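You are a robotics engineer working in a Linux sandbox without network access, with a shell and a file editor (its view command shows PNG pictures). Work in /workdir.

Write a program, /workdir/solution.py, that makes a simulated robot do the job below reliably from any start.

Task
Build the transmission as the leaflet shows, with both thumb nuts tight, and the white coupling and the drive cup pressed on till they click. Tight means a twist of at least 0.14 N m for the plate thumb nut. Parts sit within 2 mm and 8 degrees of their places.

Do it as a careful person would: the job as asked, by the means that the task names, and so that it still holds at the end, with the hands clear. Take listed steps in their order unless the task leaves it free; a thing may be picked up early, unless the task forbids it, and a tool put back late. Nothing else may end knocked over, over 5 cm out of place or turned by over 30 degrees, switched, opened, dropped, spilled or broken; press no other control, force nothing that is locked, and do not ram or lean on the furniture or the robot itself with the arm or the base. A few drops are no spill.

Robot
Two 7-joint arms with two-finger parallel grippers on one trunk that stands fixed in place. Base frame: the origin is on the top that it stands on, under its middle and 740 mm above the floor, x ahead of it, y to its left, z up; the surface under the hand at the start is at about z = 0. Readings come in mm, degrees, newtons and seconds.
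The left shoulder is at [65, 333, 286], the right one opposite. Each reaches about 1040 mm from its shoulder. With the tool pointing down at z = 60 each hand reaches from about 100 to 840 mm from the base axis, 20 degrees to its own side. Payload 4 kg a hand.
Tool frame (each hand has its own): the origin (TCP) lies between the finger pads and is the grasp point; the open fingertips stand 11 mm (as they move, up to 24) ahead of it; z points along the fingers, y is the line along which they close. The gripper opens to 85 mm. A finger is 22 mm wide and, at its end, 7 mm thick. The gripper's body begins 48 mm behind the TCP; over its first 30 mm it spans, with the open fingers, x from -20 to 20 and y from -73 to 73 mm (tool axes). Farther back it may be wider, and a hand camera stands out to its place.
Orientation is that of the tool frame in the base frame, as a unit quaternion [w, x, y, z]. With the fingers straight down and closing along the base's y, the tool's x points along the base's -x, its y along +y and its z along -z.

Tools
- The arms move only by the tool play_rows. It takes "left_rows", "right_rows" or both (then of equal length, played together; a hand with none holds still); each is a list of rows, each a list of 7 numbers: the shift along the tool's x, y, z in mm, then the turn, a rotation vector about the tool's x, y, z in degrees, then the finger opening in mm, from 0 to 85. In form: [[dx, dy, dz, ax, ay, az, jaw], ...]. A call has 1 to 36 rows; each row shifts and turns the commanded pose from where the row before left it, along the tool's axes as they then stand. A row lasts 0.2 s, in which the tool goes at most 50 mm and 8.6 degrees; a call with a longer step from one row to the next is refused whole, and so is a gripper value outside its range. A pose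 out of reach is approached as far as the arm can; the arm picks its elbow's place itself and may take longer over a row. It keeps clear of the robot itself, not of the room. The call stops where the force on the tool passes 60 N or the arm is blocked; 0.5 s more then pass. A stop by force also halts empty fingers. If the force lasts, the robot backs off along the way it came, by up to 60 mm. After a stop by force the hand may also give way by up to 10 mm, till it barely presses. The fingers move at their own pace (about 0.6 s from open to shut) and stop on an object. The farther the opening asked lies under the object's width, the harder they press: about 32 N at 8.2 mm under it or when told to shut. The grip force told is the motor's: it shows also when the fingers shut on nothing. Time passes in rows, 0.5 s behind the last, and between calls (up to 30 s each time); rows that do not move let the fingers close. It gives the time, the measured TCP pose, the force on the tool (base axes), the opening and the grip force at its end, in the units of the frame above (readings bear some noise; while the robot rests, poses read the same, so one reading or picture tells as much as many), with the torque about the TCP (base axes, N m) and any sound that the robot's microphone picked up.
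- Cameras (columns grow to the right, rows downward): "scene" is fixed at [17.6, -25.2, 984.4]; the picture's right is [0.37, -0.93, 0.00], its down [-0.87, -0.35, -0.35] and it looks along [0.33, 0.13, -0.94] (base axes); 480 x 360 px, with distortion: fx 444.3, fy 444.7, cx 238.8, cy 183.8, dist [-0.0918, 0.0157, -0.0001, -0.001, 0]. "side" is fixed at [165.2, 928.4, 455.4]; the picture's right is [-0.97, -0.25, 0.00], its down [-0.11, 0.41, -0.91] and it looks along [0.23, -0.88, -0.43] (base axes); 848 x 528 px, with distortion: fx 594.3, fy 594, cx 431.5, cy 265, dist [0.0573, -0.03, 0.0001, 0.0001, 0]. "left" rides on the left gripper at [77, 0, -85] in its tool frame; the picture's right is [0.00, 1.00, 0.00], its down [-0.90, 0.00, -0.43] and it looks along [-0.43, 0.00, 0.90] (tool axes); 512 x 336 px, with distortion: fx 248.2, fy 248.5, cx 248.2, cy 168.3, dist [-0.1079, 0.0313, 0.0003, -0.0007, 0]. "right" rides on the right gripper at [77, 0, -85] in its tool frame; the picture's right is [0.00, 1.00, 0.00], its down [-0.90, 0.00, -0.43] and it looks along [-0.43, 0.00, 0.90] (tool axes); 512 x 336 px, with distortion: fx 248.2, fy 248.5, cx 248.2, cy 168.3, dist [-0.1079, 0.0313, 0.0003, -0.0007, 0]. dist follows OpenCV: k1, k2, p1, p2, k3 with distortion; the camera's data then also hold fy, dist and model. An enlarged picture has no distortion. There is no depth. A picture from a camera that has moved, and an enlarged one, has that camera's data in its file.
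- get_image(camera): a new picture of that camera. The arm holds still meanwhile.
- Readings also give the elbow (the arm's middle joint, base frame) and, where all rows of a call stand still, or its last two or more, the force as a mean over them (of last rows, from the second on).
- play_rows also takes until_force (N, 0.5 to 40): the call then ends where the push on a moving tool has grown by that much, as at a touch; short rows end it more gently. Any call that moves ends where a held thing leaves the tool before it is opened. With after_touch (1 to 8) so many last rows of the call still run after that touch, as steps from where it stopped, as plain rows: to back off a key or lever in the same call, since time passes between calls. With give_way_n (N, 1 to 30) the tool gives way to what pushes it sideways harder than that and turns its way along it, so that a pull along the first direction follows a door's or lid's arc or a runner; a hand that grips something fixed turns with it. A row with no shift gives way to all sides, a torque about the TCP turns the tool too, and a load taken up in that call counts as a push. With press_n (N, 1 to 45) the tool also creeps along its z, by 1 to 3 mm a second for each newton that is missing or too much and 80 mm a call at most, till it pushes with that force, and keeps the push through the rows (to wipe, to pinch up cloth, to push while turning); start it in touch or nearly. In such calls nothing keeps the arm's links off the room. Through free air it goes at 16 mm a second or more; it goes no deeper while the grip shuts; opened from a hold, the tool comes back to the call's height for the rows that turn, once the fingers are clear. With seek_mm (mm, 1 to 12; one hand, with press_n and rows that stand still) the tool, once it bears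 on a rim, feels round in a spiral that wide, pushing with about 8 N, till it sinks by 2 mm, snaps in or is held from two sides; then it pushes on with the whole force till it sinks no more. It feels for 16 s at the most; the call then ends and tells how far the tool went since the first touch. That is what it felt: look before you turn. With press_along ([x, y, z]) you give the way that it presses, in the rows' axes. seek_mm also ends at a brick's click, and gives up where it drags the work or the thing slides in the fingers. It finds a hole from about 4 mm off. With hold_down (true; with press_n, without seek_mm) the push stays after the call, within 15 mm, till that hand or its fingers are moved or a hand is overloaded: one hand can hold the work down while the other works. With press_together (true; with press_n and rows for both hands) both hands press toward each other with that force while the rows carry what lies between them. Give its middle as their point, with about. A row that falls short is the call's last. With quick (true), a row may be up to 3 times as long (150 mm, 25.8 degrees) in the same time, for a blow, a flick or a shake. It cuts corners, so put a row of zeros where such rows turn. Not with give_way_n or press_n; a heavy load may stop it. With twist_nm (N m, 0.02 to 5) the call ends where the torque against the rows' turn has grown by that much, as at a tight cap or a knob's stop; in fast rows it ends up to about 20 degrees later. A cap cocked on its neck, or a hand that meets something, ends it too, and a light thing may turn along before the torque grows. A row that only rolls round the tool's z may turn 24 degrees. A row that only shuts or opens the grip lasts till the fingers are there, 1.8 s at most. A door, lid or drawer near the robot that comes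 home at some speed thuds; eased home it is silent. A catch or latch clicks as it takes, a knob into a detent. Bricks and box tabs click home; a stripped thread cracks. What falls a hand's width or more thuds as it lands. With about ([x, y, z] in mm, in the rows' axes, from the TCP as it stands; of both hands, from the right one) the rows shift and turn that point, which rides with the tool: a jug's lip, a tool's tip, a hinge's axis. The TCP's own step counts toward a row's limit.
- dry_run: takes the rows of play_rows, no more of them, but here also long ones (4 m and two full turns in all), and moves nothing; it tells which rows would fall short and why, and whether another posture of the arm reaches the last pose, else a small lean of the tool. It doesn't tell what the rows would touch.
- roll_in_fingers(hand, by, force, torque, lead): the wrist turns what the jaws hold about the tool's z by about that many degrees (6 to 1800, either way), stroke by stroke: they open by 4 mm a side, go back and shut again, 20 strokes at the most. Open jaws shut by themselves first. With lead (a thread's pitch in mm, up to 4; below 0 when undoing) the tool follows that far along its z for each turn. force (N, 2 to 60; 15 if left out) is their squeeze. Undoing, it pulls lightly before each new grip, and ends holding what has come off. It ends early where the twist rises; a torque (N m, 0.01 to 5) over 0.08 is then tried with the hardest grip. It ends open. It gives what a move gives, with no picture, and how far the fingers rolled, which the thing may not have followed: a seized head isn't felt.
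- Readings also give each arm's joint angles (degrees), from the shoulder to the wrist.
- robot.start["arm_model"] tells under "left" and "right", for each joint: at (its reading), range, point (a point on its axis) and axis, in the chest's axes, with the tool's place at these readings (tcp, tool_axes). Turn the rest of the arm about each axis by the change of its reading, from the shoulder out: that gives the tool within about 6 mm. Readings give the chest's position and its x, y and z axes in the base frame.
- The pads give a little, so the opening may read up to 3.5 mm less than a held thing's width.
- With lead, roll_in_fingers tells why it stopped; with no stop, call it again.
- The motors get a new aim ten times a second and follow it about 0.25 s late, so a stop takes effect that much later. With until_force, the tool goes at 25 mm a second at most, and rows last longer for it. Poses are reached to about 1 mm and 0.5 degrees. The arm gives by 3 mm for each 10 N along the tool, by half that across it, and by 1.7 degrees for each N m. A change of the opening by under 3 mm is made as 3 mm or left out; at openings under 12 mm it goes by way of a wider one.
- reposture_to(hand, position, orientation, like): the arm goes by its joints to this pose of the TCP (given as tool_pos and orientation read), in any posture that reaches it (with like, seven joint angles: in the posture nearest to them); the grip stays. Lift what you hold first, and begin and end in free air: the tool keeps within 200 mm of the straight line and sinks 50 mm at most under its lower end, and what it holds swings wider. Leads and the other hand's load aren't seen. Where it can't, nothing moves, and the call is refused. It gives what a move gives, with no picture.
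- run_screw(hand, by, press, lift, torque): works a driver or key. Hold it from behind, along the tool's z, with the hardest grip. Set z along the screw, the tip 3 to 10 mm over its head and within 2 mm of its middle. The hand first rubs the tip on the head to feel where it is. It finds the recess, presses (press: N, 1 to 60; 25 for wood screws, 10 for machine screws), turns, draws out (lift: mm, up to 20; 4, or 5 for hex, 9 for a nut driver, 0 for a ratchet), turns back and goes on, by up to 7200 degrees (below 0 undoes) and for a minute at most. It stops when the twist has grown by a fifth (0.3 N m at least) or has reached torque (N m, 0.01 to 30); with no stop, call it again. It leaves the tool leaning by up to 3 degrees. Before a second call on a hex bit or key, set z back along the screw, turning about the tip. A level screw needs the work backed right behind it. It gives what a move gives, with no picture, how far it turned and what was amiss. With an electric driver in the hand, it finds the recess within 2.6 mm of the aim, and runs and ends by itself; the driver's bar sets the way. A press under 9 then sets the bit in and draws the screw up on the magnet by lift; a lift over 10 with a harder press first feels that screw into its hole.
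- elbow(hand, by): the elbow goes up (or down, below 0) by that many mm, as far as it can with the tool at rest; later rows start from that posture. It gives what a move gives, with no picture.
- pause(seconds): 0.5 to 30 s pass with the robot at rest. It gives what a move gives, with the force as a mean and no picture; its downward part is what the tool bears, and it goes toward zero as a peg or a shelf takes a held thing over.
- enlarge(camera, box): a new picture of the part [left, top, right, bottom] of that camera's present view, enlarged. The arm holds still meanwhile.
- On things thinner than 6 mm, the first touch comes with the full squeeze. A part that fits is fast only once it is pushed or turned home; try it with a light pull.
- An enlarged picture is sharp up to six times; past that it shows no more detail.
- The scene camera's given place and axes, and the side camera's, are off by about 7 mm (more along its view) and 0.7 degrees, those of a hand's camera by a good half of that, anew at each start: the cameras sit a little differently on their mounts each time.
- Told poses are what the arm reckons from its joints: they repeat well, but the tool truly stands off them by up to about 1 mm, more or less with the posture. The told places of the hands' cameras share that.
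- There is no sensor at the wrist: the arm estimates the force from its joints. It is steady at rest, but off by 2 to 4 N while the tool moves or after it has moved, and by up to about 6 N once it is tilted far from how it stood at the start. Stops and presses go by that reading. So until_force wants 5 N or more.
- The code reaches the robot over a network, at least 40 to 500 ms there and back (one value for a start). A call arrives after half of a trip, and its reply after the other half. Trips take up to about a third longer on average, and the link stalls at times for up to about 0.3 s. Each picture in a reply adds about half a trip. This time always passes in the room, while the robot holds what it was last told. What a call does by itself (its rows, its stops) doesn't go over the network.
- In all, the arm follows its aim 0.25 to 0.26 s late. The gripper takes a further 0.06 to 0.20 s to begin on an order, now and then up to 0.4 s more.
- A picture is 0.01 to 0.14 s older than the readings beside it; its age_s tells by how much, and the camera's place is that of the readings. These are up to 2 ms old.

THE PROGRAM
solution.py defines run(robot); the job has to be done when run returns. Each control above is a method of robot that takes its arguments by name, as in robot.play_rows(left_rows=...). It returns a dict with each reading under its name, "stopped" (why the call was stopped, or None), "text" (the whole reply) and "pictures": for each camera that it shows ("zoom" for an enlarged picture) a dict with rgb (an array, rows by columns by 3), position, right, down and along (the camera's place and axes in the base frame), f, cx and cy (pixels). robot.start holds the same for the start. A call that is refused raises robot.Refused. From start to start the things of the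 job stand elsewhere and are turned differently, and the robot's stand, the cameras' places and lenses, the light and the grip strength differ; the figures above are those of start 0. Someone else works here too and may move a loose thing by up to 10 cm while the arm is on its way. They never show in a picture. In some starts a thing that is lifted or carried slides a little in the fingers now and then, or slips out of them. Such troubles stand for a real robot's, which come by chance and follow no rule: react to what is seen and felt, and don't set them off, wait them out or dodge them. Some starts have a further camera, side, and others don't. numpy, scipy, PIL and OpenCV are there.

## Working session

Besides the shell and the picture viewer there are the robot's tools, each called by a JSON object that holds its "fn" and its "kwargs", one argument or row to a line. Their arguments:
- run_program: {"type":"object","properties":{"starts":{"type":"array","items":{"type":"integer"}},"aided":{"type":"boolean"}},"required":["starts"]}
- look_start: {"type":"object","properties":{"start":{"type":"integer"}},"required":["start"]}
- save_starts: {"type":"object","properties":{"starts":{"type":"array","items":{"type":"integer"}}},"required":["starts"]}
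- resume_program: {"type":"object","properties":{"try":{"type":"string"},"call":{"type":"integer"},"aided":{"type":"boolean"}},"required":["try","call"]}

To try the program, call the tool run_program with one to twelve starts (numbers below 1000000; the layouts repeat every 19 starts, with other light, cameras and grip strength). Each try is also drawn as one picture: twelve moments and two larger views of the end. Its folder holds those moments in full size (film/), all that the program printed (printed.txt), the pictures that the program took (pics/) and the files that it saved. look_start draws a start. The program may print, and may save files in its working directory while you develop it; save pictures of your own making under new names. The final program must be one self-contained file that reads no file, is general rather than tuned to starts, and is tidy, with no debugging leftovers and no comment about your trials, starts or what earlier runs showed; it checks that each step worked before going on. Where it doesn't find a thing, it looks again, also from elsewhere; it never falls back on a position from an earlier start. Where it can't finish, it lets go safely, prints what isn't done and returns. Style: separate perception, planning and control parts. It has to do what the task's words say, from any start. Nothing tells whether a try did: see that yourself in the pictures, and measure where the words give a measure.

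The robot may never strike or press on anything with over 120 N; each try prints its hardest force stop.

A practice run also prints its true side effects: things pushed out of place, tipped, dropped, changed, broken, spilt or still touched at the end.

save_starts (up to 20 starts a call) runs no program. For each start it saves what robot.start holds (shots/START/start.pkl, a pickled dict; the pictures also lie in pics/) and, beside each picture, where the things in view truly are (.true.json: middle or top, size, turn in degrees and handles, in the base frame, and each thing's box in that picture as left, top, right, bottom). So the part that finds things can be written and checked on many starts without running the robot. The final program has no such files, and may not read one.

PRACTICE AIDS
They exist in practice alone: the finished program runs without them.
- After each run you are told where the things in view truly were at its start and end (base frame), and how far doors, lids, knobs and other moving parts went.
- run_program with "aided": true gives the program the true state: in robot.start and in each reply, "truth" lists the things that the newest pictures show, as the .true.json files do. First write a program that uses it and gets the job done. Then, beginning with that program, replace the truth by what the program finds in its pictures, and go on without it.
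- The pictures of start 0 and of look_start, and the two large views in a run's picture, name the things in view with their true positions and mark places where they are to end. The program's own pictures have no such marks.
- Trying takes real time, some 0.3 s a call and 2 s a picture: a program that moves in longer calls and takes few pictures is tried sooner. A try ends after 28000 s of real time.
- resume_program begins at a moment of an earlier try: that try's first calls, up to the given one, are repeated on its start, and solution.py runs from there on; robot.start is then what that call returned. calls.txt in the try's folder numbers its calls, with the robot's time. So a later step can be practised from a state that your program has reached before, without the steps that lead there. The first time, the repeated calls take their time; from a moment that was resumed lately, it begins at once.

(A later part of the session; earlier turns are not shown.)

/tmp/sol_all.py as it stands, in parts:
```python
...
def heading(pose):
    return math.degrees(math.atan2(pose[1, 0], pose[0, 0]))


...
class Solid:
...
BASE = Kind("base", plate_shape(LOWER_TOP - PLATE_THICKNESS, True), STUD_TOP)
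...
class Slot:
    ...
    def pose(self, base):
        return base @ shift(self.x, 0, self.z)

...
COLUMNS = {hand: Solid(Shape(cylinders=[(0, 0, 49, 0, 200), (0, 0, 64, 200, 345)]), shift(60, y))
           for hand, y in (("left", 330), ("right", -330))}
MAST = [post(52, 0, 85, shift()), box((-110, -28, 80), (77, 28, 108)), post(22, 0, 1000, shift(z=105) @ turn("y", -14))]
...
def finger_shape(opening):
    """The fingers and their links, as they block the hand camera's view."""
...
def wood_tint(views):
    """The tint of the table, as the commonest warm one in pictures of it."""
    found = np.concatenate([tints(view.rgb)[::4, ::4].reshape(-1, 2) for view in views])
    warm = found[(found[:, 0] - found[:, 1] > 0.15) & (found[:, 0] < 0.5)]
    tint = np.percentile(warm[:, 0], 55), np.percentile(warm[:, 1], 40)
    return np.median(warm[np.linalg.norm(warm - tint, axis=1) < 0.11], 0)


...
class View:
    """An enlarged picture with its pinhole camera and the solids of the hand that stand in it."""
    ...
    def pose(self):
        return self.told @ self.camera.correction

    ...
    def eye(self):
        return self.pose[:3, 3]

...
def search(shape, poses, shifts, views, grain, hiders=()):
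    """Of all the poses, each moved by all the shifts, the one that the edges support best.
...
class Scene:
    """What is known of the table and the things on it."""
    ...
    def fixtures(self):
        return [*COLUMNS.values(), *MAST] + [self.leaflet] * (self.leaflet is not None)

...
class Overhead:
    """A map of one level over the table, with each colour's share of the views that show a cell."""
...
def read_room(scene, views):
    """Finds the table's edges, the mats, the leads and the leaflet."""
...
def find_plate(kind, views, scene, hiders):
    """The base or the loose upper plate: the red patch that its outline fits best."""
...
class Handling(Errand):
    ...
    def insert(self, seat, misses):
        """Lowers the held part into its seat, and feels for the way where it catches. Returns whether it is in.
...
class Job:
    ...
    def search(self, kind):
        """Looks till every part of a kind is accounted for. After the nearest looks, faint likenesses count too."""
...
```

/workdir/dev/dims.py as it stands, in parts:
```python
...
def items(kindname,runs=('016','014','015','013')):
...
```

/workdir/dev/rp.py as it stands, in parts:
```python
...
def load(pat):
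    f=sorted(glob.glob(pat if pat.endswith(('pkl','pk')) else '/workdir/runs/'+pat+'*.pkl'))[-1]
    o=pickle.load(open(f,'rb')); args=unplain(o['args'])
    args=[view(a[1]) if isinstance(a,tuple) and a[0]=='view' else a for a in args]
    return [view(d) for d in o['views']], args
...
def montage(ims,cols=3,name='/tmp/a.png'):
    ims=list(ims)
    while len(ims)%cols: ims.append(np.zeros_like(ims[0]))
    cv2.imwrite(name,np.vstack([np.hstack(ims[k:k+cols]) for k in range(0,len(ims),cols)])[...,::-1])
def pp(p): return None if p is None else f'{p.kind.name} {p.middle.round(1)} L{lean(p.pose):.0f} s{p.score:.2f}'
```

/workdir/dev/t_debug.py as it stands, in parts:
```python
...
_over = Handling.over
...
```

```bash
cd /workdir; cat src/d_scene.py
```

```text
# ======================================================================================
# Perception: what lies on the table
# ======================================================================================

CELL = 2.0
CLUTTER_TOP = 19.0
SURE, FAIR, LIKELY = 0.45, 0.3, 0.2  # scores of a part that needs no second guess, no close look, or counts at all


def misfit(part, seat):
    """How far a part is beside a seat and over it, and how much it leans."""
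    off = apply(inverse(seat), part.middle) - part.shape.middle
    tilt = lean(inverse(seat) @ part.pose)
    return math.hypot(*off[:2]), off[2], min(tilt, 180 - tilt) if part.kind.reversible else tilt


@dataclass(eq=False)
class Scene:
    """What is known of the table and the things on it."""
    right: float = -430.0  # the table's edges, beyond which there may be walls
    left: float = 430.0
    far: float = 600.0
    leaflet: Solid = None
    mats: list = field(default_factory=list)
    leads: list = field(default_factory=list)
    clutter: list = field(default_factory=list)
    base: np.ndarray = None
    loose: list = field(default_factory=list)
    slots: list = field(default_factory=leaflet_steps)
    doubt: np.ndarray = None                      # a place round which things may have changed
    mistaken: list = field(default_factory=list)  # guesses of parts that a close look did not bear out
    failed: list = field(default_factory=list)    # tool poses at which something went wrong
    awkward: list = field(default_factory=list)   # places at which a part could not be gripped

    def holds(self, points):
        """Which points are over the table."""
        x, y = points[..., 0], points[..., 1]
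        return (y > self.right + 8) & (y < self.left - 8) & (x < self.far - 8)

    def floor(self, points):
        """The height of the table or mat under points."""
        level = np.zeros(points.shape[:-1])
        for mat in self.mats:
            level[mat.distance(points * (1, 1, 0) + (0, 0, 1)) <= 0] = MAT_TOP
        return level

    def relief(self, points):
        """The height of the table, mat or assembly under points."""
        tops = [part.shape.relief(apply(inverse(part.pose), points)) + part.pose[2, 3] for part in self.assembly()]
        return np.max([self.floor(points), *tops], 0)

    def assembly(self, without=None):
        if self.base is None:
            return []
        return [part_at(BASE, self.base)] + [s.part(self.base) for s in self.slots if s.filled and s is not without]

    def covered(self):
        return any(slot.filled and slot.kind is PLATE for slot in self.slots)

    def on_assembly(self, part):
        return self.base is not None and self.relief(part.middle[None])[0] > MAT_TOP

    def fixtures(self):
        return [*COLUMNS.values(), *MAST] + [self.leaflet] * (self.leaflet is not None)

    def obstacles(self):
        return self.fixtures() + self.assembly() + self.loose + self.clutter + self.leads

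    def needed(self, kind):
        return sum(slot.kind is kind and not slot.filled for slot in self.slots)

    def missing(self, kind):
        return max(0, self.needed(kind) - sum(part.kind is kind for part in self.loose))

    def refuted(self, part):
        """How often a guess like this one has come to nothing."""
        return sum(guess.kind is part.kind and math.dist(guess.middle, part.middle) < 11 for guess in self.mistaken)

    def claim(self):
        """Gives the loose parts that seem to have landed in an empty slot of their kind to that slot."""
        for slot, part in itertools.product(self.slots, self.loose):
            if part.kind is slot.kind and not slot.filled and part in self.loose:
                if (np.abs(misfit(part, slot.pose(self.base))) < (3, 4.5, 15)).all():
                    slot.filled = True
                    self.loose.remove(part)

    def question(self, slot):
        """Asks for a new look at what a slot's part has to go on, and at its surroundings."""
        self.doubt = slot.pose(self.base)[:3, 3]
        for other in self.slots:
            hosts = other.kind is slot.host and abs(other.x - slot.x) < 1 and slot.z - other.z < 10
            if other.filled and (hosts or slot.kind is PLATE and other.kind in (*GEARS, SLEEVE)):
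                other.done = False

    def at_hand(self, kind):
        """The loose parts of a kind; one that lies on the assembly has to go first."""
        parts = [part for part in self.loose if part.kind is kind]
        return [part for part in parts if self.on_assembly(part)] or parts


class Overhead:
    """A map of one level over the table, with each colour's share of the views that show a cell."""

    def __init__(self, views, hiders, level=MAT_TOP):
        fields = [view.on_level(grid(*((0, size) for size in view.rgb.shape[1::-1])), level) for view in views]
        low, high = np.vstack(fields).min(0) // CELL * CELL, np.vstack(fields).max(0)
        xs = np.arange(max(low[0], -40), min(high[0], 760), CELL)
        ys = np.arange(max(low[1], -800), min(high[1], 800), CELL)
        self.cells = grid(xs, ys, [level]).reshape(len(xs), len(ys), 3)
        votes = np.zeros((len(Colour), len(xs), len(ys)), np.float32)
        for view, corners in zip(views, fields):
            i, j = np.nonzero(np.outer((xs > corners[:, 0].min()) & (xs < corners[:, 0].max()),
                                       (ys > corners[:, 1].min()) & (ys < corners[:, 1].max())))
            shown = view.shows(self.cells[i, j], hiders)
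            i, j = i[shown], j[shown]
            columns, rows = np.round(view.project(self.cells[i, j])).astype(int).T
            votes[view.colours[rows, columns], i, j] += 1 / view.grain(corners.mean(0)) ** 2
        self.seen = votes.sum(0) > 0
        self.shares = votes / np.maximum(votes.sum(0), 1e-6)
        self.bare = self.shares[Colour.WOOD] + self.shares[Colour.MAT] > 0.55

    def blobs(self, mask, thinnest, smallest):
        """The cells of each patch in a mask, the largest first."""
        size = round(thinnest / CELL)
        labels, _ = ndimage.label(ndimage.binary_opening(mask, np.ones((size, size))))
        found = [self.cells[where][labels[where] == number]
                 for number, where in enumerate(ndimage.find_objects(labels), 1)]
        return sorted((cells for cells in found if len(cells) * CELL ** 2 >= smallest), key=len, reverse=True)

    def strange(self, scene):
        """The cells over the table that show something other than wood or mat."""
        return self.seen & scene.holds(self.cells) & ~self.bare


def rectangle(cells):
    """The pose (x along the long side), length and width of the smallest rectangle round cells."""
    (x, y), (length, width), angle = cv2.minAreaRect(cells[:, :2].astype(np.float32))
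    if width > length:
        length, width, angle = width, length, angle + 90
    return shift(x, y) @ turn("z", angle), length + CELL, width + CELL


def slab(cells, rim, top):
    pose, length, width = rectangle(cells)
    return box((-length / 2 - rim, -width / 2 - rim, -10), (length / 2 + rim, width / 2 + rim, top), pose)


def on_mats(scene, chart):
    """The cells that lie within a mat's wooden rim."""
    inside = scene.floor(chart.cells) > 0
    return ndimage.binary_erosion(inside, iterations=4) & chart.seen


def read_room(scene, views):
    """Finds the table's edges, the mats, the leads and the leaflet."""
    chart = Overhead(views, [*COLUMNS.values(), *MAST])

    def extent(axis, share):
        bare = chart.bare.sum(1 - axis) / np.maximum(chart.seen.sum(1 - axis), 50)
        places = np.moveaxis(chart.cells, axis, 0)[ndimage.median_filter(bare, 9) > share, 0, axis]
        return places.min(), places.max()

    (scene.right, scene.left), scene.far = extent(1, 0.45), extent(0, 0.25)[1]
    teal = ndimage.binary_closing(chart.shares[Colour.MAT] >= 0.5, np.ones((5, 5)))
    scene.mats = [slab(cells, 2.5, MAT_TOP) for cells in chart.blobs(teal, 6, 5000)]
    bright = chart.shares[[Colour.BLUE, Colour.BRASS, Colour.OTHER]].sum(0) > 0.4
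    scene.leads = [slab(cells, 6, CLUTTER_TOP) for cells in chart.blobs(bright & on_mats(scene, chart), 2, 400)
                   if rectangle(cells)[1] > 130]
    for cells in chart.blobs(chart.strange(scene), 10, 24000)[:1]:
        rows = np.unique(cells[:, 1])
        front = np.array([cells[cells[:, 1] == y, 0].min() for y in rows])
        slope = np.median((front[40:] - front[:-40]) / (rows[40:] - rows[:-40]))
        offset = np.median(front - slope * rows)
        edge = rows[abs(front - slope * rows - offset) < 10]
        middle = (edge[0] + edge[-1]) / 2
        foot = shift(offset + slope * middle - 2, middle) @ turn("z", -math.degrees(math.atan(slope)))
        scene.leaflet = leaflet_stand(foot, (edge[-1] - edge[0]) * math.hypot(1, slope) + 8)


def views_of(point, views, hiders=(), most=3):
    """The views that show a place best: those with the finest grain that hold its surroundings too."""
    around = point + grid((-14, 0, 14), (-14, 0, 14), (0, 15))
    shares = [view.shows(around, hiders).mean() for view in views]
    ranked = sorted((view.grain(point) / share ** 3, k) for k, (view, share) in enumerate(zip(views, shares))
                    if share > 0.4)
    chosen = []
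    for _, k in ranked:
        if all(np.linalg.norm(views[k].eye - other.eye) > 10 for other in chosen):
            chosen.append(views[k])
    return chosen[:most]


def colour_share(colours, points, views, hiders=()):
    """The share of the visible points that have one of the colours."""
    seen = [sample(view.colours, view.project(points)[None], cv2.INTER_NEAREST)[0][view.shows(points, hiders)]
            for view in views]
    return np.isin(np.concatenate(seen), colours).sum() / max(sum(map(len, seen)), 1)


def red_patches(chart):
    return chart.blobs(ndimage.binary_closing(chart.shares[Colour.RED] >= 0.4, np.ones((5, 5))), 10, 3000)


def find_plate(kind, views, scene, hiders):
    """The base or the loose upper plate: the red patch that its outline fits best."""
    best = None
    for cells in red_patches(Overhead(views, hiders)):
        rough, _, _ = rectangle(cells)
        ends = apply(rough, [(-60, 0, 20), (0, 0, 20), (60, 0, 20)])
        chosen = list(dict.fromkeys(view for end in ends for view in views_of(end, views, hiders, 2)))
        levels = [0] if kind is BASE else [PLATE_REST, scene.floor(ends).max()]
        for level, flip in itertools.product(levels, (0, 180)):
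            poses = [shift(z=level) @ rough @ turn("z", flip + a) for a in span(4, 2)]
            pose = search(kind.shape, poses, grid(span(24, 2), span(24, 2), [0]), chosen, 2, hiders)
            pose = fit(kind.shape, pose, chosen, (5, 5, 0.3, 0.1, 0.1, 3), hiders, (4, 3, 2, 1.5, 1))
            score = agreement(kind.shape, pose, chosen, hiders, 2 if kind is BASE else 1)
            margin = apply(pose, grid(span(80, 8), (-35, 35), [16 if kind is BASE else 0]))
            on_block = colour_share((Colour.WOOD, Colour.MAT), margin, chosen) < 0.5
            if score > (best.score if best else LIKELY) and on_block == (kind is BASE):
                best = part_at(kind, pose, score)
    return best


def red_evidence(view, scene, place):
    """A map of the distance from red in a view, and the rays to the red near a place that the base's isn't."""
    red = view.colours == Colour.RED
    spots = view.on_level(np.argwhere(red[::9, ::9])[:, ::-1] * 9, LOWER_TOP - PLATE_THICKNESS / 2)
    lower = Solid(PLATE.shape, scene.base @ shift(z=LOWER_TOP - PLATE_THICKNESS))
    spots = spots[(lower.distance(spots) > 6) & (np.linalg.norm((spots - place)[:, :2], axis=1) < 140)]
    distances = cv2.distanceTransform(np.uint8(~red), cv2.DIST_L2, 3) * view.grain(place)
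    return distances, unit(spots[view.shows(spots, scene.fixtures())] - view.eye)


def cover_red(start, views, evidence):
    """The plate's pose near a start in which it lies on red in all views, and covers what red is unexplained."""
    face, middle = grid(span(80, 16), (-22, 22), [PLATE_THICKNESS / 2]), PLATE.shape.middle

    def residuals(step):
        pose, found = start @ twist(step), []
        for view, (distances, rays) in zip(views, evidence):
            eye, ways = apply(inverse(pose), view.eye), rays @ pose[:3, :3]
            hits = eye + ways * (middle[2] - eye[2]) / ways[:, 2:]
            pixels = view.project(apply(pose, face))
            found += [ndimage.map_coordinates(distances, pixels.T[::-1], float, order=1),
                      np.maximum(PLATE.shape.distance(hits), 0) / 3]
        return np.concatenate(found)

    return start @ twist(optimize.least_squares(residuals, np.zeros(6), x_scale=10, loss="soft_l1", max_nfev=30).x)


def seek_fallen_plate(views, scene):
    """Poses of the upper plate as it may lie askew on other things."""
    hiders = scene.fixtures() + scene.assembly()
    for level in (15, 45, 75):
        for cells in red_patches(Overhead(views, scene.fixtures(), level)):
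            rough, place = shift(z=level) @ rectangle(cells)[0], cells.mean(0)
            chosen = [view for view in views if view.shows(cells[::20]).mean() > 0.2]
            evidence = [red_evidence(view, scene, place) for view in chosen]
            if sum(len(rays) for _, rays in evidence) < 30:
                continue
            pose = cover_red(rough, chosen, evidence)
            for start in (pose, pose @ turn("z", 180)):
                found = fit(PLATE.shape, start, chosen, (9, 9, 9, 9, 5, 5), hiders, (5, 4, 3, 2, 1.5, 1))
                yield part_at(PLATE, found, agreement(PLATE.shape, found, chosen, hiders, 1))


def colour_match(kind, pose, views, hiders, crowded):
    """How well a part's silhouette holds its colours and, unless it is crowded, stands out from the table."""
    if kind is PLATE:
        return 1.0
    fitting, own, apart = [], [], []
    for view in views:
        covered = view.silhouette(kind.shape, pose)
        size = 2 * max(1, round(1.2 / view.grain(pose[:3, 3]))) + 1
        grown = cv2.dilate(covered, np.ones((size, size)))
        inside = view.colours[covered > 0]
        outside = view.colours[cv2.dilate(grown, np.ones((size, size))) > grown]
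        if len(inside) > 50 and len(outside):
            fitting.append(np.isin(inside, (*kind.colours, Colour.GLARE)).mean())
            own.append((inside == kind.colours[0]).mean() + 0.4 * (inside == Colour.GLARE).mean())
            apart.append(max(np.isin(outside, (Colour.WOOD, Colour.MAT, Colour.RED)).mean(), 0.7 * crowded))
    if not own:
        return 0.0
    if kind is BEARING:
        proof = seal_proof(pose, np.zeros((1, 3)), views, hiders)[0]
    else:
        proof = min(0.6 + 1.6 * max(own), 1)
    return np.mean(fitting) * proof * (0.3 + 0.7 * np.mean(apart))


def doubles(part, other):
    """Whether a guess is so near a known part of its kind that it may be a second reading of that one."""
    x, y, z = part.middle - other.middle
    return other.shape is part.shape and math.hypot(x, y) < 7 + 0.8 * abs(z) and abs(z) < 25
< truncated lines 295-363 >
...inalg.norm(other[:, :2] - cells[:, :2].mean(0), axis=1).min() < 5 for other in found)
            if rectangle(cells)[1] < 130 and not known:
                found.append(cells)
    around = grid((-8, 0, 8), (-8, 0, 8), [0])
    return [np.unique((cells[:, None] + around).reshape(-1, 3), axis=0) for cells in found]


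def seal_patches(scene, views, most=6):
    """Patches of cells round blue that no known bearing or lead accounts for, the clearest first."""
    known, spots = [part for part in scene.loose + scene.assembly() if part.kind is BEARING] + scene.leads, []
    for view in views:
        mask = cv2.morphologyEx(view.bluish, cv2.MORPH_CLOSE, np.ones((5, 5)))
        _, _, measures, middles = cv2.connectedComponentsWithStats(mask)
        for (_, _, width, height, area), middle in zip(measures[1:], middles[1:]):
            if area > 20:
                ray = np.array([view.on_level(middle, z) for z in range(90, 0, -2)])
                spot = ray[np.argmax(ray[:, 2] - scene.relief(ray) < 8)]
                small, grain = max(width, height) * view.grain(spot) < 30, view.grain(spot)
                open_table = scene.holds(spot) and view.shows(spot[None], scene.fixtures())[0]
                if small and open_table and gap(ray[ray[:, 2] > spot[2] - 14], known) > 2:
                    spots.append((area * grain ** 2, spot))
    chosen = []
    for _, spot in sorted(spots, key=lambda entry: -entry[0]):
        chosen += [spot] * all(math.dist(spot, other) > 8 for other in chosen)
    return [spot + grid(span(10, CELL), span(10, CELL), [0]) for spot in chosen[:most]]


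def assembly_tiles(scene):
    """Patches of cells that cover the assembly and its near surroundings."""
    tile = grid(span(24, CELL), span(26, CELL), [0])
    return [apply(scene.base, tile + (x, y, 35)) for x in span(96, 48) for y in (-26, 26)]


def guess_parts(kinds, cells, views, scene, hiders, anyhow):
    """Poses of the kinds that could account for a patch of cells."""
    kinds = [kind for kind in kinds if anyhow or colour_share((kind.colours[0], Colour.GLARE), cells, views) > 0.02]
    guesses = [seek_fallen(kind, cells, views, scene, hiders, True) if anyhow else
               seek_upright(kind, cells, views, scene, hiders) for kind in kinds]
    if not anyhow and all(part.score < SURE for part in guesses):
        guesses += [seek_fallen(kind, cells, views, scene, hiders) for kind in kinds]
    return guesses


def find_round_parts(scene, views, least, anyhow=False):
    """Adds the small parts that are missing from the scene, as far as the views show them with a least score."""
    tried = {}
    while kinds := [kind for kind in ROUND_KINDS if scene.missing(kind)]:
        hiders, guesses = scene.fixtures() + scene.assembly() + scene.loose, []
        places = patches(scene, views, hiders)
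        if anyhow:
            places += seal_patches(scene, views) if BEARING in kinds else []
            places += assembly_tiles(scene) if kinds != [BEARING] else []
        for cells in places:
            near = [solid for solid in hiders if solid.distance(cells).min() < 60]
            chosen, key = views_of(cells.mean(0), views, [] if anyhow else near), (cells.tobytes(), len(near))
            if chosen and key not in tried:
                tried[key] = guess_parts(kinds, cells, chosen, scene, near, anyhow)
            guesses += tried.get(key, [])
        added = []
        for part in sorted(guesses, key=lambda part: -part.score):
            clear = gap(part.middle[None], scene.loose) > 3 and gap(part.middle[None], scene.assembly()[1:]) > 0.5
            clear = clear and not any(doubles(part, other) for other in added)
            if scene.missing(part.kind) and clear and part.score > max(least, 0.6 * added[0].score if added else 0):
                part.unsure = anyhow or part.score < FAIR or lean(part.pose) > 10
                scene.loose.append(part)
                added.append(part)
        if not added:
            break


def find_in_empty_slots(scene, views):
    """Adds missing parts that seem to have dropped into an empty slot of their kind."""
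    for slot in scene.slots:
        seat = slot.part(scene.base)
        vacant = scene.missing(slot.kind) and not (slot.filled or scene.refuted(seat))
        if vacant and (chosen := views_of(seat.middle, views)):
            found = find_in_slot(slot, chosen, scene)
            found.unsure = True
            scene.loose += [found] * bool(found.score > slot.kind.evident)


def read_clutter(scene, views):
    """Whatever else stands on the mats or the table: holders and pegs."""
    chart = Overhead(views, scene.fixtures() + scene.assembly() + scene.loose + scene.leads)
    odd = chart.blobs(on_mats(scene, chart) & (chart.shares[Colour.WOOD] > 0.3), 2, 8)
    odd += chart.blobs(chart.strange(scene), 6, 150)
    clutter = [slab(cells, 0, CLUTTER_TOP) for cells in odd]
    for part in scene.loose:
        raised = abs(part.pose[2, 3] - PEG_SHOULDER) < 2.5 and lean(part.pose) < 10 and not scene.on_assembly(part)
        if raised and part.kind is BEARING:
            clutter.append(post(5, -10, BEARING.height - 0.5, part.pose))
        if raised and part.kind is PLATE:
            clutter += [post(6, -10, 20, part.pose @ shift(x)) for x in STUDS]
    return clutter


def stays(part, views, scene):
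    """Whether the views bear a known part out where it was."""
    if part.unsure or part.kind is PLATE:
        return False
    chosen, hiders = views_of(part.middle, views, scene.fixtures()), neighbours(part, scene)
    pose = search(part.shape, [part.pose], grid(span(3, 1), span(3, 1), [0]), chosen, 1.2, hiders)
    pose = fit(part.shape, pose, chosen, (2, 2, 1, 0.3, 0.3, 0.5), hiders, (1.5, 1, 0.7))
    return agreement(part.shape, pose, chosen, hiders) > SURE * part.kind.crisp


def look_over(scene, views, anyhow=False):
    """Brings the scene up to date where the views show it. Parts may lie anyhow once one has dropped."""
    def unseen(solid):
        return len(views_of(solid.middle, views, scene.fixtures())) < 2

    scene.loose = [part for part in scene.loose if unseen(part) or stays(part, views, scene)]
    if scene.missing(PLATE):
        plate = find_plate(PLATE, views, scene, scene.fixtures() + scene.assembly())
        if anyhow and not (plate and plate.score > 0.7):
            plate = max(filter(None, (plate, *seek_fallen_plate(views, scene))), key=lambda p: p.score, default=None)
        scene.loose += [plate] if plate and plate.score > FAIR else []
    if anyhow:
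        find_in_empty_slots(scene, views)
        find_round_parts(scene, views, 0.35)
        find_round_parts(scene, views, FAIR, anyhow=True)
    find_round_parts(scene, views, LIKELY)
    scene.clutter = [*filter(unseen, scene.clutter), *read_clutter(scene, views)]


# ======================================================================================
# Perception: close looks
# ======================================================================================

def sunk(part, scene):
    """How far a part seems to be under the level that it rests on."""
    rims = apply(part.pose, part.shape.edges[:, :3])
    depths = [(scene.relief(rims) - rims[:, 2]).max()]
    depths += [level - part.pose[2, 3] for kind, level in PEGGED.items() if part.kind is kind and lean(part.pose) < 20]
    return min(depths, key=abs)


def settled(part, views, scene, hiders):
    """A part found roughly, measured finely in close views. They tell its height less well than its rest does."""
    kind, pose = part.kind, part.pose
    tilts = [0.3 if lean(pose) < 2 else 5] * 2
    spin = 3 if kind is PLATE else tilts[0]
    reaches = (2.5, 2) * (kind is PLATE) + (1.5, 1, 0.7, 0.5, 0.4)
    pose = fit(kind.shape, pose, views, (2, 2, 2, *tilts, spin), hiders, reaches)
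    found = rated(kind, pose, views, scene, hiders)
    if abs(depth := sunk(found, scene)) < 2.5:
        found.pose = fit(kind.shape, shift(z=0.7 * depth) @ pose, views, (2, 2, 0.01, *tilts, spin), hiders)
    else:
        found.score *= 0.75
    return found


def polished(part, views, scene, hiders):
    """A fallen part, or a better reading of it a little beside. Its coarse outline may fit in several places."""
    pivot, shifts = shift(*part.middle), grid(span(3.5, 0.5), span(3.5, 0.5), span(1.5, 0.75))
    poses = [pivot @ twist((0, 0, 0, *angles)) @ inverse(pivot) @ part.pose for angles in grid(*[span(5, 5)] * 3)]
    pose = search(part.shape, poses, shifts, views, 0.5, hiders)
    return best_of([part, settled(part_at(part.kind, pose), views, scene, hiders)])


def neighbours(part, scene):
    return [other for other in scene.fixtures() + scene.assembly() + scene.loose
            if other is not part and other.distance(part.middle) < 120]


def right_way_round(part, expected, views, scene, hiders):
    """A squat part, whose ends look much alike, with the end up that its fine edges bear out."""
    kind, guesses = part.kind, [part]
    for start in (expected, part.pose, end_for_end(part.pose, kind)):
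        pose = search(kind.shape, [start], grid(span(6, 0.5), span(6, 0.5), span(1, 1)), views, 0.4, hiders)
        guesses.append(settled(part_at(kind, pose), views, scene, hiders))
    proofs = [(on_edges(kind.shape, guess.pose, views, hiders, 0.25) - 0.3).sum() for guess in guesses]
    return guesses[np.argmax(np.where([lean(guess.pose) > 120 for guess in guesses], 0.7, 1) * proofs)]


def find_again(part, views, scene):
    """A loose part as close views show it, or None if it is no longer near its place."""
    kind, hiders = part.kind, neighbours(part, scene)
    poses = [part.pose @ turn("z", a) for a in (span(2, 1) if kind is PLATE else [0])]
    pose = search(kind.shape, poses, grid(span(8, 1), span(8, 1), span(2, 2)), views, 1, hiders)
    found = settled(part_at(kind, pose), views, scene, hiders)
    if kind is not PLATE and (found.score < SURE or lean(pose) > 2):
        cells = part.middle + grid(span(10, 1.5), span(10, 1.5), [0])
        guesses = [seek_upright(kind, cells, views, scene, hiders), seek_fallen(kind, cells, views, scene, hiders)]
        found = best_of([found] + [settled(guess, views, scene, hiders) for guess in guesses])
        if found.score < 0.35:
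            guess = seek_fallen(kind, cells, views, scene, hiders, anyhow=True)
            found = best_of([found, settled(guess, views, scene, hiders)])
        if lean(found.pose) > 10:
            found = polished(found, views, scene, hiders)
    if kind in FASTENED:
        found = right_way_round(found, part.pose, views, scene, hiders)
    return found if found.score > LIKELY else None


def still_there(part, views, last, hiders):
    """Whether the last view shows a part about as well as the earlier ones did, if it can show it at all."""
    if len(last.outline(part.shape, part.pose, hiders)[0]) < 40:
        return True
    return agreement(part.shape, part.pose, [last], hiders) > 0.45 * agreement(part.shape, part.pose, views, hiders)


def find_base_again(views, scene, guesses, doubtful=None):
    """The base in close views of the assembly, or None if it is near none of the guesses.
    The part in a doubtful slot is not relied on."""
    base, *built = scene.assembly()
    covered = scene.covered() and not (doubtful and doubtful.kind is PLATE)
    lead, found = next(part for part in built if part.kind is PLATE) if covered else base, []
    for guess in guesses:
        move = shift(*guess[:2, 3]) @ turn("z", heading(guess)) @ inverse(base.pose)
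        others = [Solid(part.shape, move @ part.pose) for part in (base, *built) if part is not lead]
        pose = search(lead.shape, [move @ lead.pose @ turn("z", a) for a in span(1.5, 1.5)],
                      grid(span(7, 0.8), span(7, 0.8), span(1.5, 1.5)), views, 0.8, others)
        pose = fit(lead.shape, pose, views, (3, 3, 1.5, 0.15, 0.15, 2), others, (2, 1.5, 1, 0.7, 0.5, 0.4))
        found.append(part_at(BASE, pose @ inverse(lead.pose) @ base.pose, agreement(lead.shape, pose, views, others)))
    return best_of(found) if found and best_of(found).score > 0.35 else None


def find_moved_base(views, scene):
    """The base in views of the table, wherever it now stands; or None."""
    chart = Overhead(views, scene.fixtures(), UPPER_TOP if scene.covered() else LOWER_TOP)
    guesses = [rectangle(cells)[0] @ turn("z", flip) for cells in red_patches(chart) for flip in (0, 180)]
    guesses = [guess for guess in guesses if abs(heading(inverse(scene.base) @ guess)) < 100
               and np.linalg.norm((guess - scene.base)[:3, 3]) < 150]
    return find_base_again(views, scene, guesses)


def find_seat(slot, views, scene):
    """A slot's pose, measured on the very part that it is to go on or into. The last view counts most."""
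    parts = scene.assembly()
    host = min((part for part in parts if part.kind is slot.host),
               key=lambda part: np.linalg.norm(part.middle - slot.pose(scene.base)[:3, 3]))
    hiders = [part for part in parts if part is not host]
    pose = fit(host.shape, host.pose, views, (0.7, 0.7, 0.3, 0.05, 0.05, 0.3), hiders, (1, 0.7, 0.5, 0.4))
    if len(views) > 2:
        pose = fit(host.shape, pose, views[-1:], (0.3, 0.3, 0.2, 0.05, 0.05, 0.1), hiders, (0.6, 0.4, 0.3))
    return pose @ inverse(host.pose) @ slot.pose(scene.base)


def find_in_hand(kind, expected, tool, views):
    """A held part as the hand's camera sees it. It may have slid or turned between the pads."""
    def guess(start, spread):
        pose = fit(kind.shape, start, views, spread, (), (1.2, 1, 0.7, 0.5, 0.4, 0.3, 0.3), expected, tool)
        return part_at(kind, pose, agreement(kind.shape, pose, views, (), 0.2))

    pivot, shifts = tool @ shift(z=20), grid(span(6, 0.5), [0], span(8, 0.5)) @ tool[:3, :3].T
    poses = [pivot @ turn("y", angle) @ inverse(pivot) @ expected for angle in (0, -6, 6, -12, 12, -20, 20)]
    starts = [expected] + [search(kind.shape, choice, shifts, views, 0.4) for choice in (poses[:1], poses)]
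    steady = guess(expected, (0.7, 0.6, 0.4, 0.5, 1.5, 0.7))
    slid = [guess(start, (2, 0.6, 2, 0.5, 3, 0.7)) for start in starts]
    slid[0].score *= 1.1
    small = np.linalg.norm(((steady.pose - expected)[:3, 3] @ tool[:3, :3])[::2]) < 0.9
    return steady if small and steady.score > 0.8 * best_of(slid).score else best_of(slid)


def find_in_slot(slot, views, scene):
    """The slot's part as it sits at or near its place."""
    shape, seat = slot.kind.shape, slot.pose(scene.base)
    hiders, guesses = scene.assembly(without=slot), []
    for start in (seat, search(shape, [seat], grid(span(3, 1), span(3, 1), np.arange(0, 10)), views, 0.6, hiders)):
        pose = fit(shape, start, views, (2, 2, 3, 4, 4, 1), hiders, (1.2, 1, 0.7, 0.5, 0.4, 0.4))
        score = agreement(shape, pose, views, hiders) * colour_match(slot.kind, pose, views, hiders, True)
        guesses.append(part_at(slot.kind, pose, score))
    return best_of(guesses)
```

```bash
cd /workdir/dev; export OMP_NUM_THREADS=1 OPENBLAS_NUM_THREADS=1; ls ../runs/024_start71/pics | wc -l; ls ../runs/024_start71/pics | sed -n 9,14p; grep -n "class Camera" -A48 ../src/c_see.py | head -120; python3 - <<'E'
import json,glob
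for f in sorted(glob.glob('/workdir/shots/14/pics/*scene.true.json')):
    d=json.load(open(f))
    for t in (d if isinstance(d,list) else d.get('things',d)): print(t.get('name'),t.get('centre') or t.get('top'),t.get('turn'))
E
```

```text
72
008_zoom.json
008_zoom.png
009_zoom.json
009_zoom.png
010_zoom.json
010_zoom.png
63:class Camera:
64-    """A hand camera: its lens, its mounting on the tool and the tint that the table has in it."""
65-
66-    def __init__(self, picture, reading):
67-        self.lens, self.pairs = picture, []
68-        self.correction, self.wood = np.eye(4), None
69-        self.learn(picture, reading)
70-
71-    def learn(self, picture, reading):
72-        """The camera's place is told more exactly than the tool's. From all pairs of the two so far,
73-        this tells the mounting from the bias of the tool's readings."""
74-        self.pairs.append((reading, camera_pose(picture)))
75-        tools, cameras = np.array(self.pairs).swapaxes(0, 1)
76-        rows = np.vstack([*(np.hstack([tool[:3, :3], np.eye(3)]) for tool in tools), np.diag([0.3, 0.3, 3], 3)[:3]])
77-        offsets = np.r_[(cameras - tools)[:, :3, 3].ravel(), 0, 0, 0]
78-        place, self.bias = np.linalg.lstsq(rows, offsets, rcond=None)[0].reshape(2, 3)
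79-        self.mount = frame(Rotation.from_matrix((inverse(tools) @ cameras)[:, :3, :3]).mean().as_matrix(), place)
80-
81-    @property
82-    def size(self):
83-        return np.array(self.lens["rgb"].shape[1::-1], float)
84-
85-    def pixels(self, points, tool):
86-        local = apply(inverse(tool @ self.mount @ self.correction), points)
87-        flat = local[:, :2] / np.maximum(local[:, 2:], 30)
88-        square = np.minimum((flat ** 2).sum(1, keepdims=True), 2)
89-        k1, k2 = self.lens.get("dist", (0, 0))[:2]
90-        return flat * (1 + k1 * square + k2 * square ** 2) * self.lens["f"] + (self.lens["cx"], self.lens["cy"])
91-
92-    def would_show(self, points, tool, hiders):
93-        """The share of the points that a picture from a tool pose would show."""
94-        pixels, eye = self.pixels(points, tool), (tool @ self.mount @ self.correction)[:3, 3]
95-        shown = ((pixels > 8) & (pixels < self.size - 8)).all(1)
96-        for solid in hiders:
97-            shown &= ~solid.hides(points, eye)
98-        return shown.mean()
99-
100-    def box_around(self, points, tool):
101-        """The part of the picture that holds the points, as far as the camera's field does."""
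102-        pixels, whole = self.pixels(points, tool), self.size
103-        low, high = np.clip(pixels.min(0), 0, whole), np.clip(pixels.max(0), 0, whole)
104-        size = whole * np.clip(((high - low + 6) / whole).max(), 1 / 6, 1)
105-        corner = np.clip((low + high - size) / 2, 0, whole - size)
106-        return [*corner, *(corner + size)]
107-
108-
109-class View:
110-    """An enlarged picture with its pinhole camera and the solids of the hand that stand in it."""
111-
transmission base [365.0, -114.0, 35.0] None
sealed bearing [296.0, 175.0, 18.0] None
sealed bearing [296.0, 119.0, 18.0] None
sealed bearing [296.0, 63.0, 18.0] None
sealed bearing [244.0, 175.0, 18.0] None
sealed bearing [244.0, 119.0, 18.0] None
sealed bearing [244.0, 63.0, 18.0] None
small gear [331.0, 24.0, 35.0] None
idler gear [250.0, 260.0, 24.0] None
large gear [91.0, 141.0, 28.0] None
pillar sleeve [511.0, 236.0, 16.0] None
pillar sleeve [397.0, 207.0, 23.0] None
upper plate [398.0, -351.0, 19.0] None
plate thumb nut [194.0, -89.0, 7.0] None
plate thumb nut [201.0, -185.0, 7.0] None
motor coupling [204.0, -418.0, 15.0] None
```

View /workdir/runs/024_start71/pics/000_scene.png

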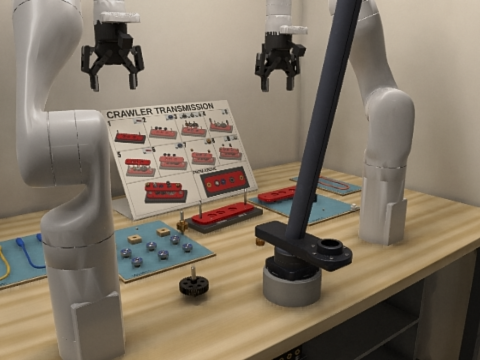

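```bash
cd /workdir/dev; export OMP_NUM_THREADS=1 OPENBLAS_NUM_THREADS=1; cat > /tmp/w7.py <<'E'
import sys; sys.path.insert(0,'/workdir/dev')
from rp import *
import json
def survey(run):
    d=f'/workdir/runs/{run}/pics/'
    fs=sorted(glob.glob(d+'*_zoom.json'))[:32]
    class C: 
        def __init__(s): s.correction=np.eye(4); s.wood=None; s.mount=MOUNT
    cams=[C(),C()]; views=[]
    for k,f in enumerate(fs):
        j=json.load(open(f)); j['rgb']=cv2.imread(f[:-4]+'png')[...,::-1].copy()
        views.append(View(j,cams[k//16]))
    for v in views: v.blockers=[Solid(finger_shape(85.),v.tool)]
    for c in cams: c.wood=wood_tint([v for v in views if v.camera is c])
    return views
v0,_=load('024_start70/d003_over') if glob.glob('/workdir/runs/024_start70/d003_over*') else load(sorted(glob.glob('/workdir/runs/024_start70/d00*_over.pkl'))[0])
MOUNT=v0[0].camera.mount
if __name__=='__main__':
    views=survey(sys.argv[1]); scene=Scene(); read_room(scene,views)
    print(scene.right,scene.left,scene.far,scene.leaflet.pose[:3,3],heading(scene.leaflet.pose),scene.leaflet.shape.boxes)
    print([ (m.pose[:3,3],m.shape.boxes) for m in scene.mats]); print([m.pose[:3,3] for m in scene.leads])
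    base=find_plate(BASE,views,scene,scene.fixtures()); print(pp(base),heading(base.pose))
    ch=Overhead(views,[*COLUMNS.values(),*MAST])
    pal=np.array([(200,160,90),(0,160,160),(255,0,0),(200,200,0),(0,0,255),(0,0,0),(255,255,255),(128,128,128),(255,0,255),(0,255,0),(90,0,90)],np.uint8)
    print(list(Colour))
    im=pal[ch.shares.argmax(0)]; im[~ch.seen]=40
    cv2.imwrite('/tmp/a.png',im[::-1,::-1,::-1])
E
python3 /tmp/w7.py 024_start71
```

```text
Traceback (most recent call last):
  File "/tmp/w7.py", line 20, in <module>
    print(scene.right,scene.left,scene.far,scene.leaflet.pose[:3,3],heading(scene.leaflet.pose),scene.leaflet.shape.boxes)
                                           ^^^^^^^^^^^^^^^^^^
AttributeError: 'NoneType' object has no attribute 'pose'
```

```bash
cd /workdir/dev; export OMP_NUM_THREADS=1 OPENBLAS_NUM_THREADS=1; sed -i 's/,scene.leaflet.pose\[:3,3\],heading(scene.leaflet.pose),scene.leaflet.shape.boxes)/,scene.leaflet and (scene.leaflet.pose[:3,3],heading(scene.leaflet.pose),scene.leaflet.shape.boxes))/' /tmp/w7.py; python3 /tmp/w7.py 024_start71
```

```text
30.0 492.0 644.0 None
[(array([336.31, 118.69,   0.  ]), [(array([-124.12,  -99.97,  -10.  ]), array([124.12,  99.97,   7.  ]))]), (array([437., 363.,   0.]), [(array([-114.5,  -90.5,  -10. ]), array([114.5,  90.5,   7. ]))])]
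[array([436., 410.,   0.]), array([440., 317.,   0.])]
base [ 361.6 -105.7   32.7] L0 s0.76 -83.56115403547363
[<Colour.WOOD: 0>, <Colour.MAT: 1>, <Colour.RED: 2>, <Colour.BLUE: 3>, <Colour.BRASS: 4>, <Colour.GREY: 5>, <Colour.BLACK: 6>, <Colour.GLARE: 7>, <Colour.OTHER: 8>]
```

View /tmp/a.png

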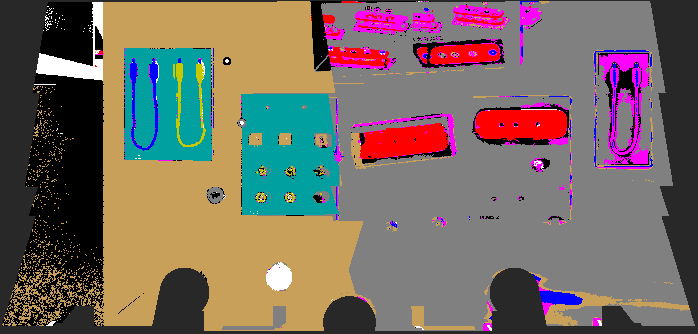

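```bash
cd /workdir/dev; sed -n 1,62p ../src/c_see.py; sed -n 109,175p ../src/c_see.py; cat > /tmp/w8.py <<'E'
exec(open('/tmp/w7.py').read().split("if __name__")[0])
views=survey(sys.argv[1]); print(views[0].camera.wood, views[16].camera.wood)
montage([cv2.resize(v.rgb,(256,168)) for v in views],8)
E
python3 /tmp/w8.py 024_start71
```

```text
# ======================================================================================
# Perception: fitting the kit's shapes to the edges in pictures
# ======================================================================================

EDGE_LEVEL = 0.012  # the slope of root brightness, per pixel, that counts as half an edge
DIRECTIONS = 12


def slopes(rgb, blur):
    root = cv2.GaussianBlur(np.sqrt(rgb.astype(np.float32) / 255), (0, 0), blur)
    return cv2.Sobel(root, -1, 1, 0, scale=1 / 8), cv2.Sobel(root, -1, 0, 1, scale=1 / 8)


def edge_strength(gx, gy, nx, ny):
    """How much more the colour changes along the normal (nx, ny) than across it."""
    along, across = gx * nx + gy * ny, gy * nx - gx * ny
    return np.maximum(np.sqrt((along ** 2).sum(-1)) - np.sqrt((across ** 2).sum(-1)), 0)


def sample(image, pixels, method=cv2.INTER_LINEAR):
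    """The image's values at a table of pixel places."""
    pixels = pixels.astype(np.float32)
    return cv2.remap(image, pixels[..., 0], pixels[..., 1], method)


def tints(rgb):
    """The logarithms of red and of blue over green."""
    soft = cv2.GaussianBlur(rgb, (0, 0), 0.8).astype(np.float32) + 4
    return np.log(soft[..., ::2] / soft[..., 1:2])


def wood_tint(views):
    """The tint of the table, as the commonest warm one in pictures of it."""
    found = np.concatenate([tints(view.rgb)[::4, ::4].reshape(-1, 2) for view in views])
    warm = found[(found[:, 0] - found[:, 1] > 0.15) & (found[:, 0] < 0.5)]
    tint = np.percentile(warm[:, 0], 55), np.percentile(warm[:, 1], 40)
    return np.median(warm[np.linalg.norm(warm - tint, axis=1) < 0.11], 0)


def colour_classes(rgb, wood):
    """Sorts the pixels by their tint against the table's, which takes the camera's colour cast out."""
    red, blue = np.moveaxis(tints(rgb) - wood, -1, 0)
    light = rgb[..., 1]
    classes = np.full(light.shape, Colour.OTHER, np.uint8)
    classes[(abs(red + 0.1) < 0.13) & (abs(blue - 0.25) < 0.2)] = Colour.GREY
    classes[(abs(red) < 0.25) & (blue < -0.1)] = Colour.BRASS
    classes[(abs(red) < 0.09) & (blue > -0.18) & (blue < 0.12)] = Colour.WOOD
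    classes[(red < -0.1) & (blue > 0.5)] = Colour.BLUE
    classes[np.hypot(red + 0.39, blue - 0.34) < 0.14] = Colour.MAT
    bare = light[(classes == Colour.WOOD) | (classes == Colour.MAT)]
    usual, bright = np.percentile(bare, (50, 85)) if len(bare) > 500 else (150, 180)
    classes[light < 0.36 * usual] = Colour.BLACK
    classes[light > min(1.25 * bright, 249)] = Colour.GLARE
    classes[(red > 0.3) & (blue > 0)] = Colour.RED
    return classes


def camera_pose(picture):
    axes = np.stack([picture["right"], picture["down"], picture["along"]], 1)
    return frame(Rotation.from_matrix(axes).as_matrix(), picture["position"])


class View:
    """An enlarged picture with its pinhole camera and the solids of the hand that stand in it."""

    def __init__(self, picture, camera, blockers=()):
        self.rgb, self.focal = picture["rgb"], picture["f"]
        self.centre = np.array([picture["cx"], picture["cy"]])
        self.told, self.camera, self.blockers = camera_pose(picture), camera, blockers
        self.tables = {}

    @cached_property
    def slopes(self):
        return slopes(self.rgb, 0.8)

    @cached_property
    def colours(self):
        return colour_classes(self.rgb, self.camera.wood)

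    @cached_property
    def bluish(self):
        """The pixels that may show a bearing's seal, also in shade or at a glancing angle."""
        red, blue = np.moveaxis(tints(self.rgb) - self.camera.wood, -1, 0)
        return np.uint8((blue > np.maximum(red, 0.38)) & (self.colours != Colour.MAT))

    @property
    def pose(self):
        return self.told @ self.camera.correction

    @property
    def tool(self):
        return self.told @ inverse(self.camera.mount)

    @property
    def eye(self):
        return self.pose[:3, 3]

    def project(self, points):
        local = apply(inverse(self.pose), points)
        return self.centre + self.focal * local[..., :2] / np.maximum(local[..., 2:], 1)

    def on_level(self, pixels, z):
        """Where the rays through pixels meet the level z."""
        flat = (np.asarray(pixels, float) - self.centre) / self.focal
        rays = np.concatenate([flat, np.ones_like(flat[..., :1])], -1) @ self.pose[:3, :3].T
        return self.eye + rays * (z - self.eye[2]) / rays[..., 2:]

    def grain(self, point):
        """The size of a pixel at a point."""
        return max(apply(inverse(self.pose), point)[2], 1) / self.focal

    def shows(self, points, hiders=()):
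        pixels, eye = self.project(points), self.eye
        shown = ((pixels > 3) & (pixels < np.array(self.rgb.shape[1::-1]) - 4)).all(-1)
        rays = unit(points - eye)
        for solid in (*self.blockers, *hiders):
            way = solid.middle - eye
            near = shown & (way @ way - (rays @ way) ** 2 < (solid.shape.size + 2) ** 2)
            if near.any():
                shown[near] = ~solid.hides(points[near], eye)
        return shown

    def outline(self, shape, pose, hiders=()):
        """The shape's visible edge samples: points, tangents and normals in the picture."""
        samples = shape.outline(apply(inverse(pose), self.eye))
        points, tangents = apply(pose, samples[:, :3]), samples[:, 3:] @ pose[:3, :3].T
        shown = self.shows(points, hiders)
        points, tangents = points[shown], tangents[shown]
        normals = unit(self.project(points + 0.1 * tangents) - self.project(points))[:, ::-1] * (1, -1)
[ 0.12 -0.27] [ 0.   -0.22]
```

View /tmp/a.png

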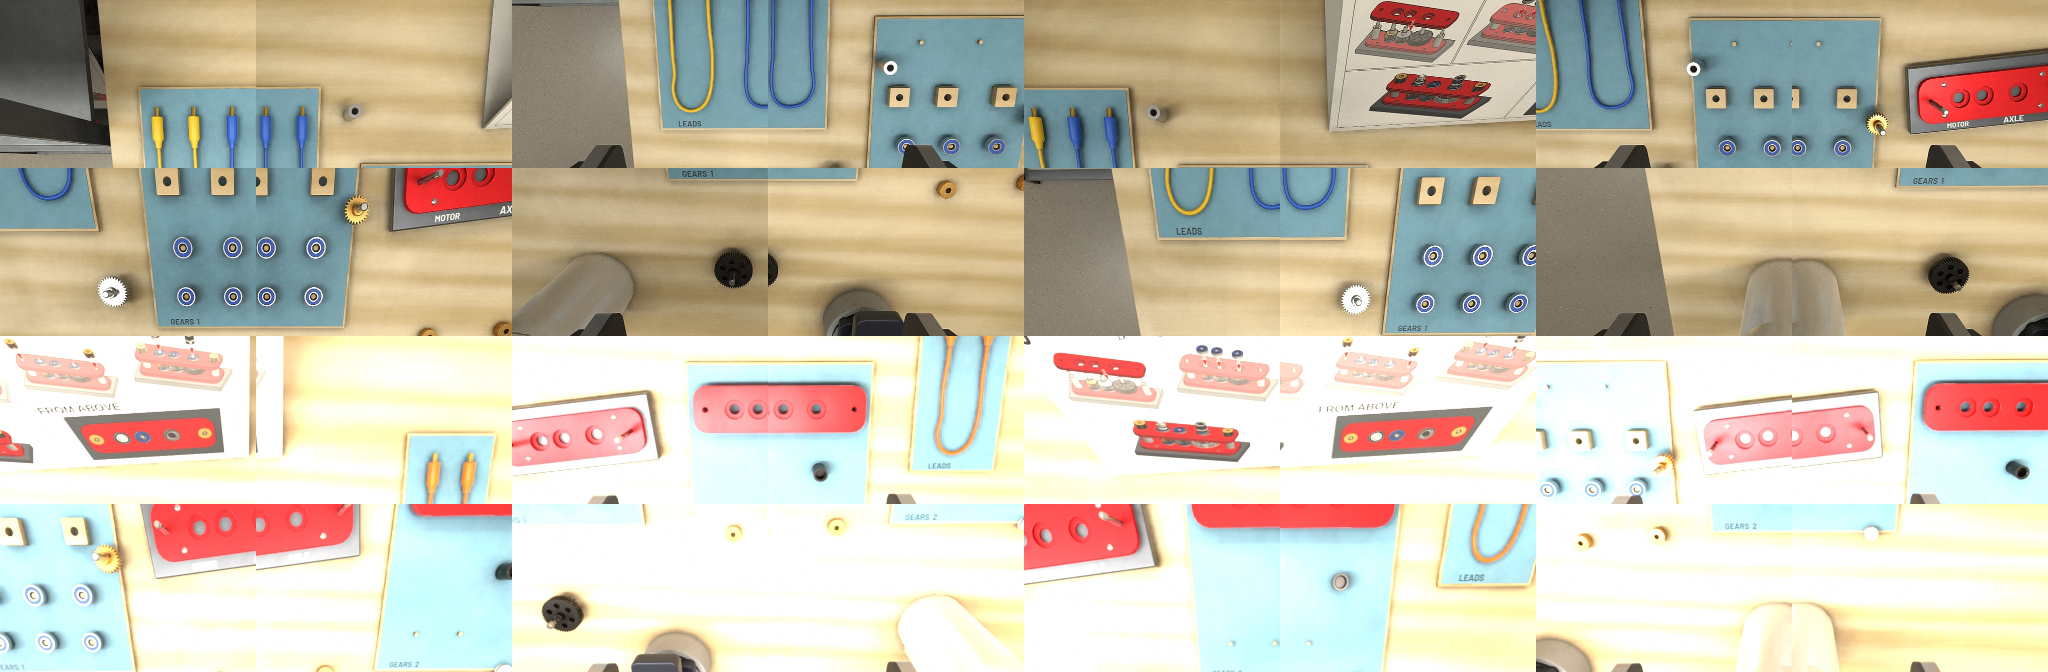

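```bash
cd /workdir; python3 - <<'E'
import glob,cv2,numpy as np,re
rows={}
for f in glob.glob('runs/*/pics/000_left.png')+glob.glob('shots/*/pics/000_left.png'):
    s=int(re.search(r'(?:start|shots/)(\d+)',f).group(1))
    if s in rows: continue
    r=[]
    for h in ('left','right'):
        im=cv2.imread(f.replace('left',h))[:200]
        r+= [np.median(im[...,1]), (im[...,1]>248).mean()]
    rows[s]=r
print(len(rows))
a=np.array([(s,*r) for s,r in rows.items()])
np.set_printoptions(precision=2,suppress=True)
print(a[np.argsort(-np.maximum(a[:,1],a[:,3]))][:10]); print(a[np.argsort(np.minimum(a[:,1],a[:,3]))][:8])
ims=[cv2.imread(f'runs/024_start71/pics/000_{h}.png') for h in ('left','right')]
cv2.imwrite('/tmp/a.png',np.hstack(ims))
E
```

```text
79
[[ 71.   165.     0.01 255.     0.77]
 [ 36.   196.     0.03 172.     0.03]
 [ 53.   188.     0.03 143.     0.  ]
 [  0.   185.     0.04 147.     0.  ]
 [ 32.   178.     0.01 166.     0.02]
 [108.   173.     0.   146.     0.  ]
 [  5.   171.     0.   140.     0.  ]
 [ 11.   170.     0.   130.     0.  ]
 [ 61.   169.     0.   156.     0.  ]
 [  4.   166.     0.   169.     0.  ]]
[[106. 142.   0. 101.   0.]
 [ 16. 140.   0. 101.   0.]
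 [ 46. 134.   0. 103.   0.]
 [ 35. 141.   0. 103.   0.]
 [ 28. 143.   0. 105.   0.]
 [ 25. 143.   0. 105.   0.]
 [ 51. 131.   0. 106.   0.]
 [ 50. 130.   0. 108.   0.]]
```

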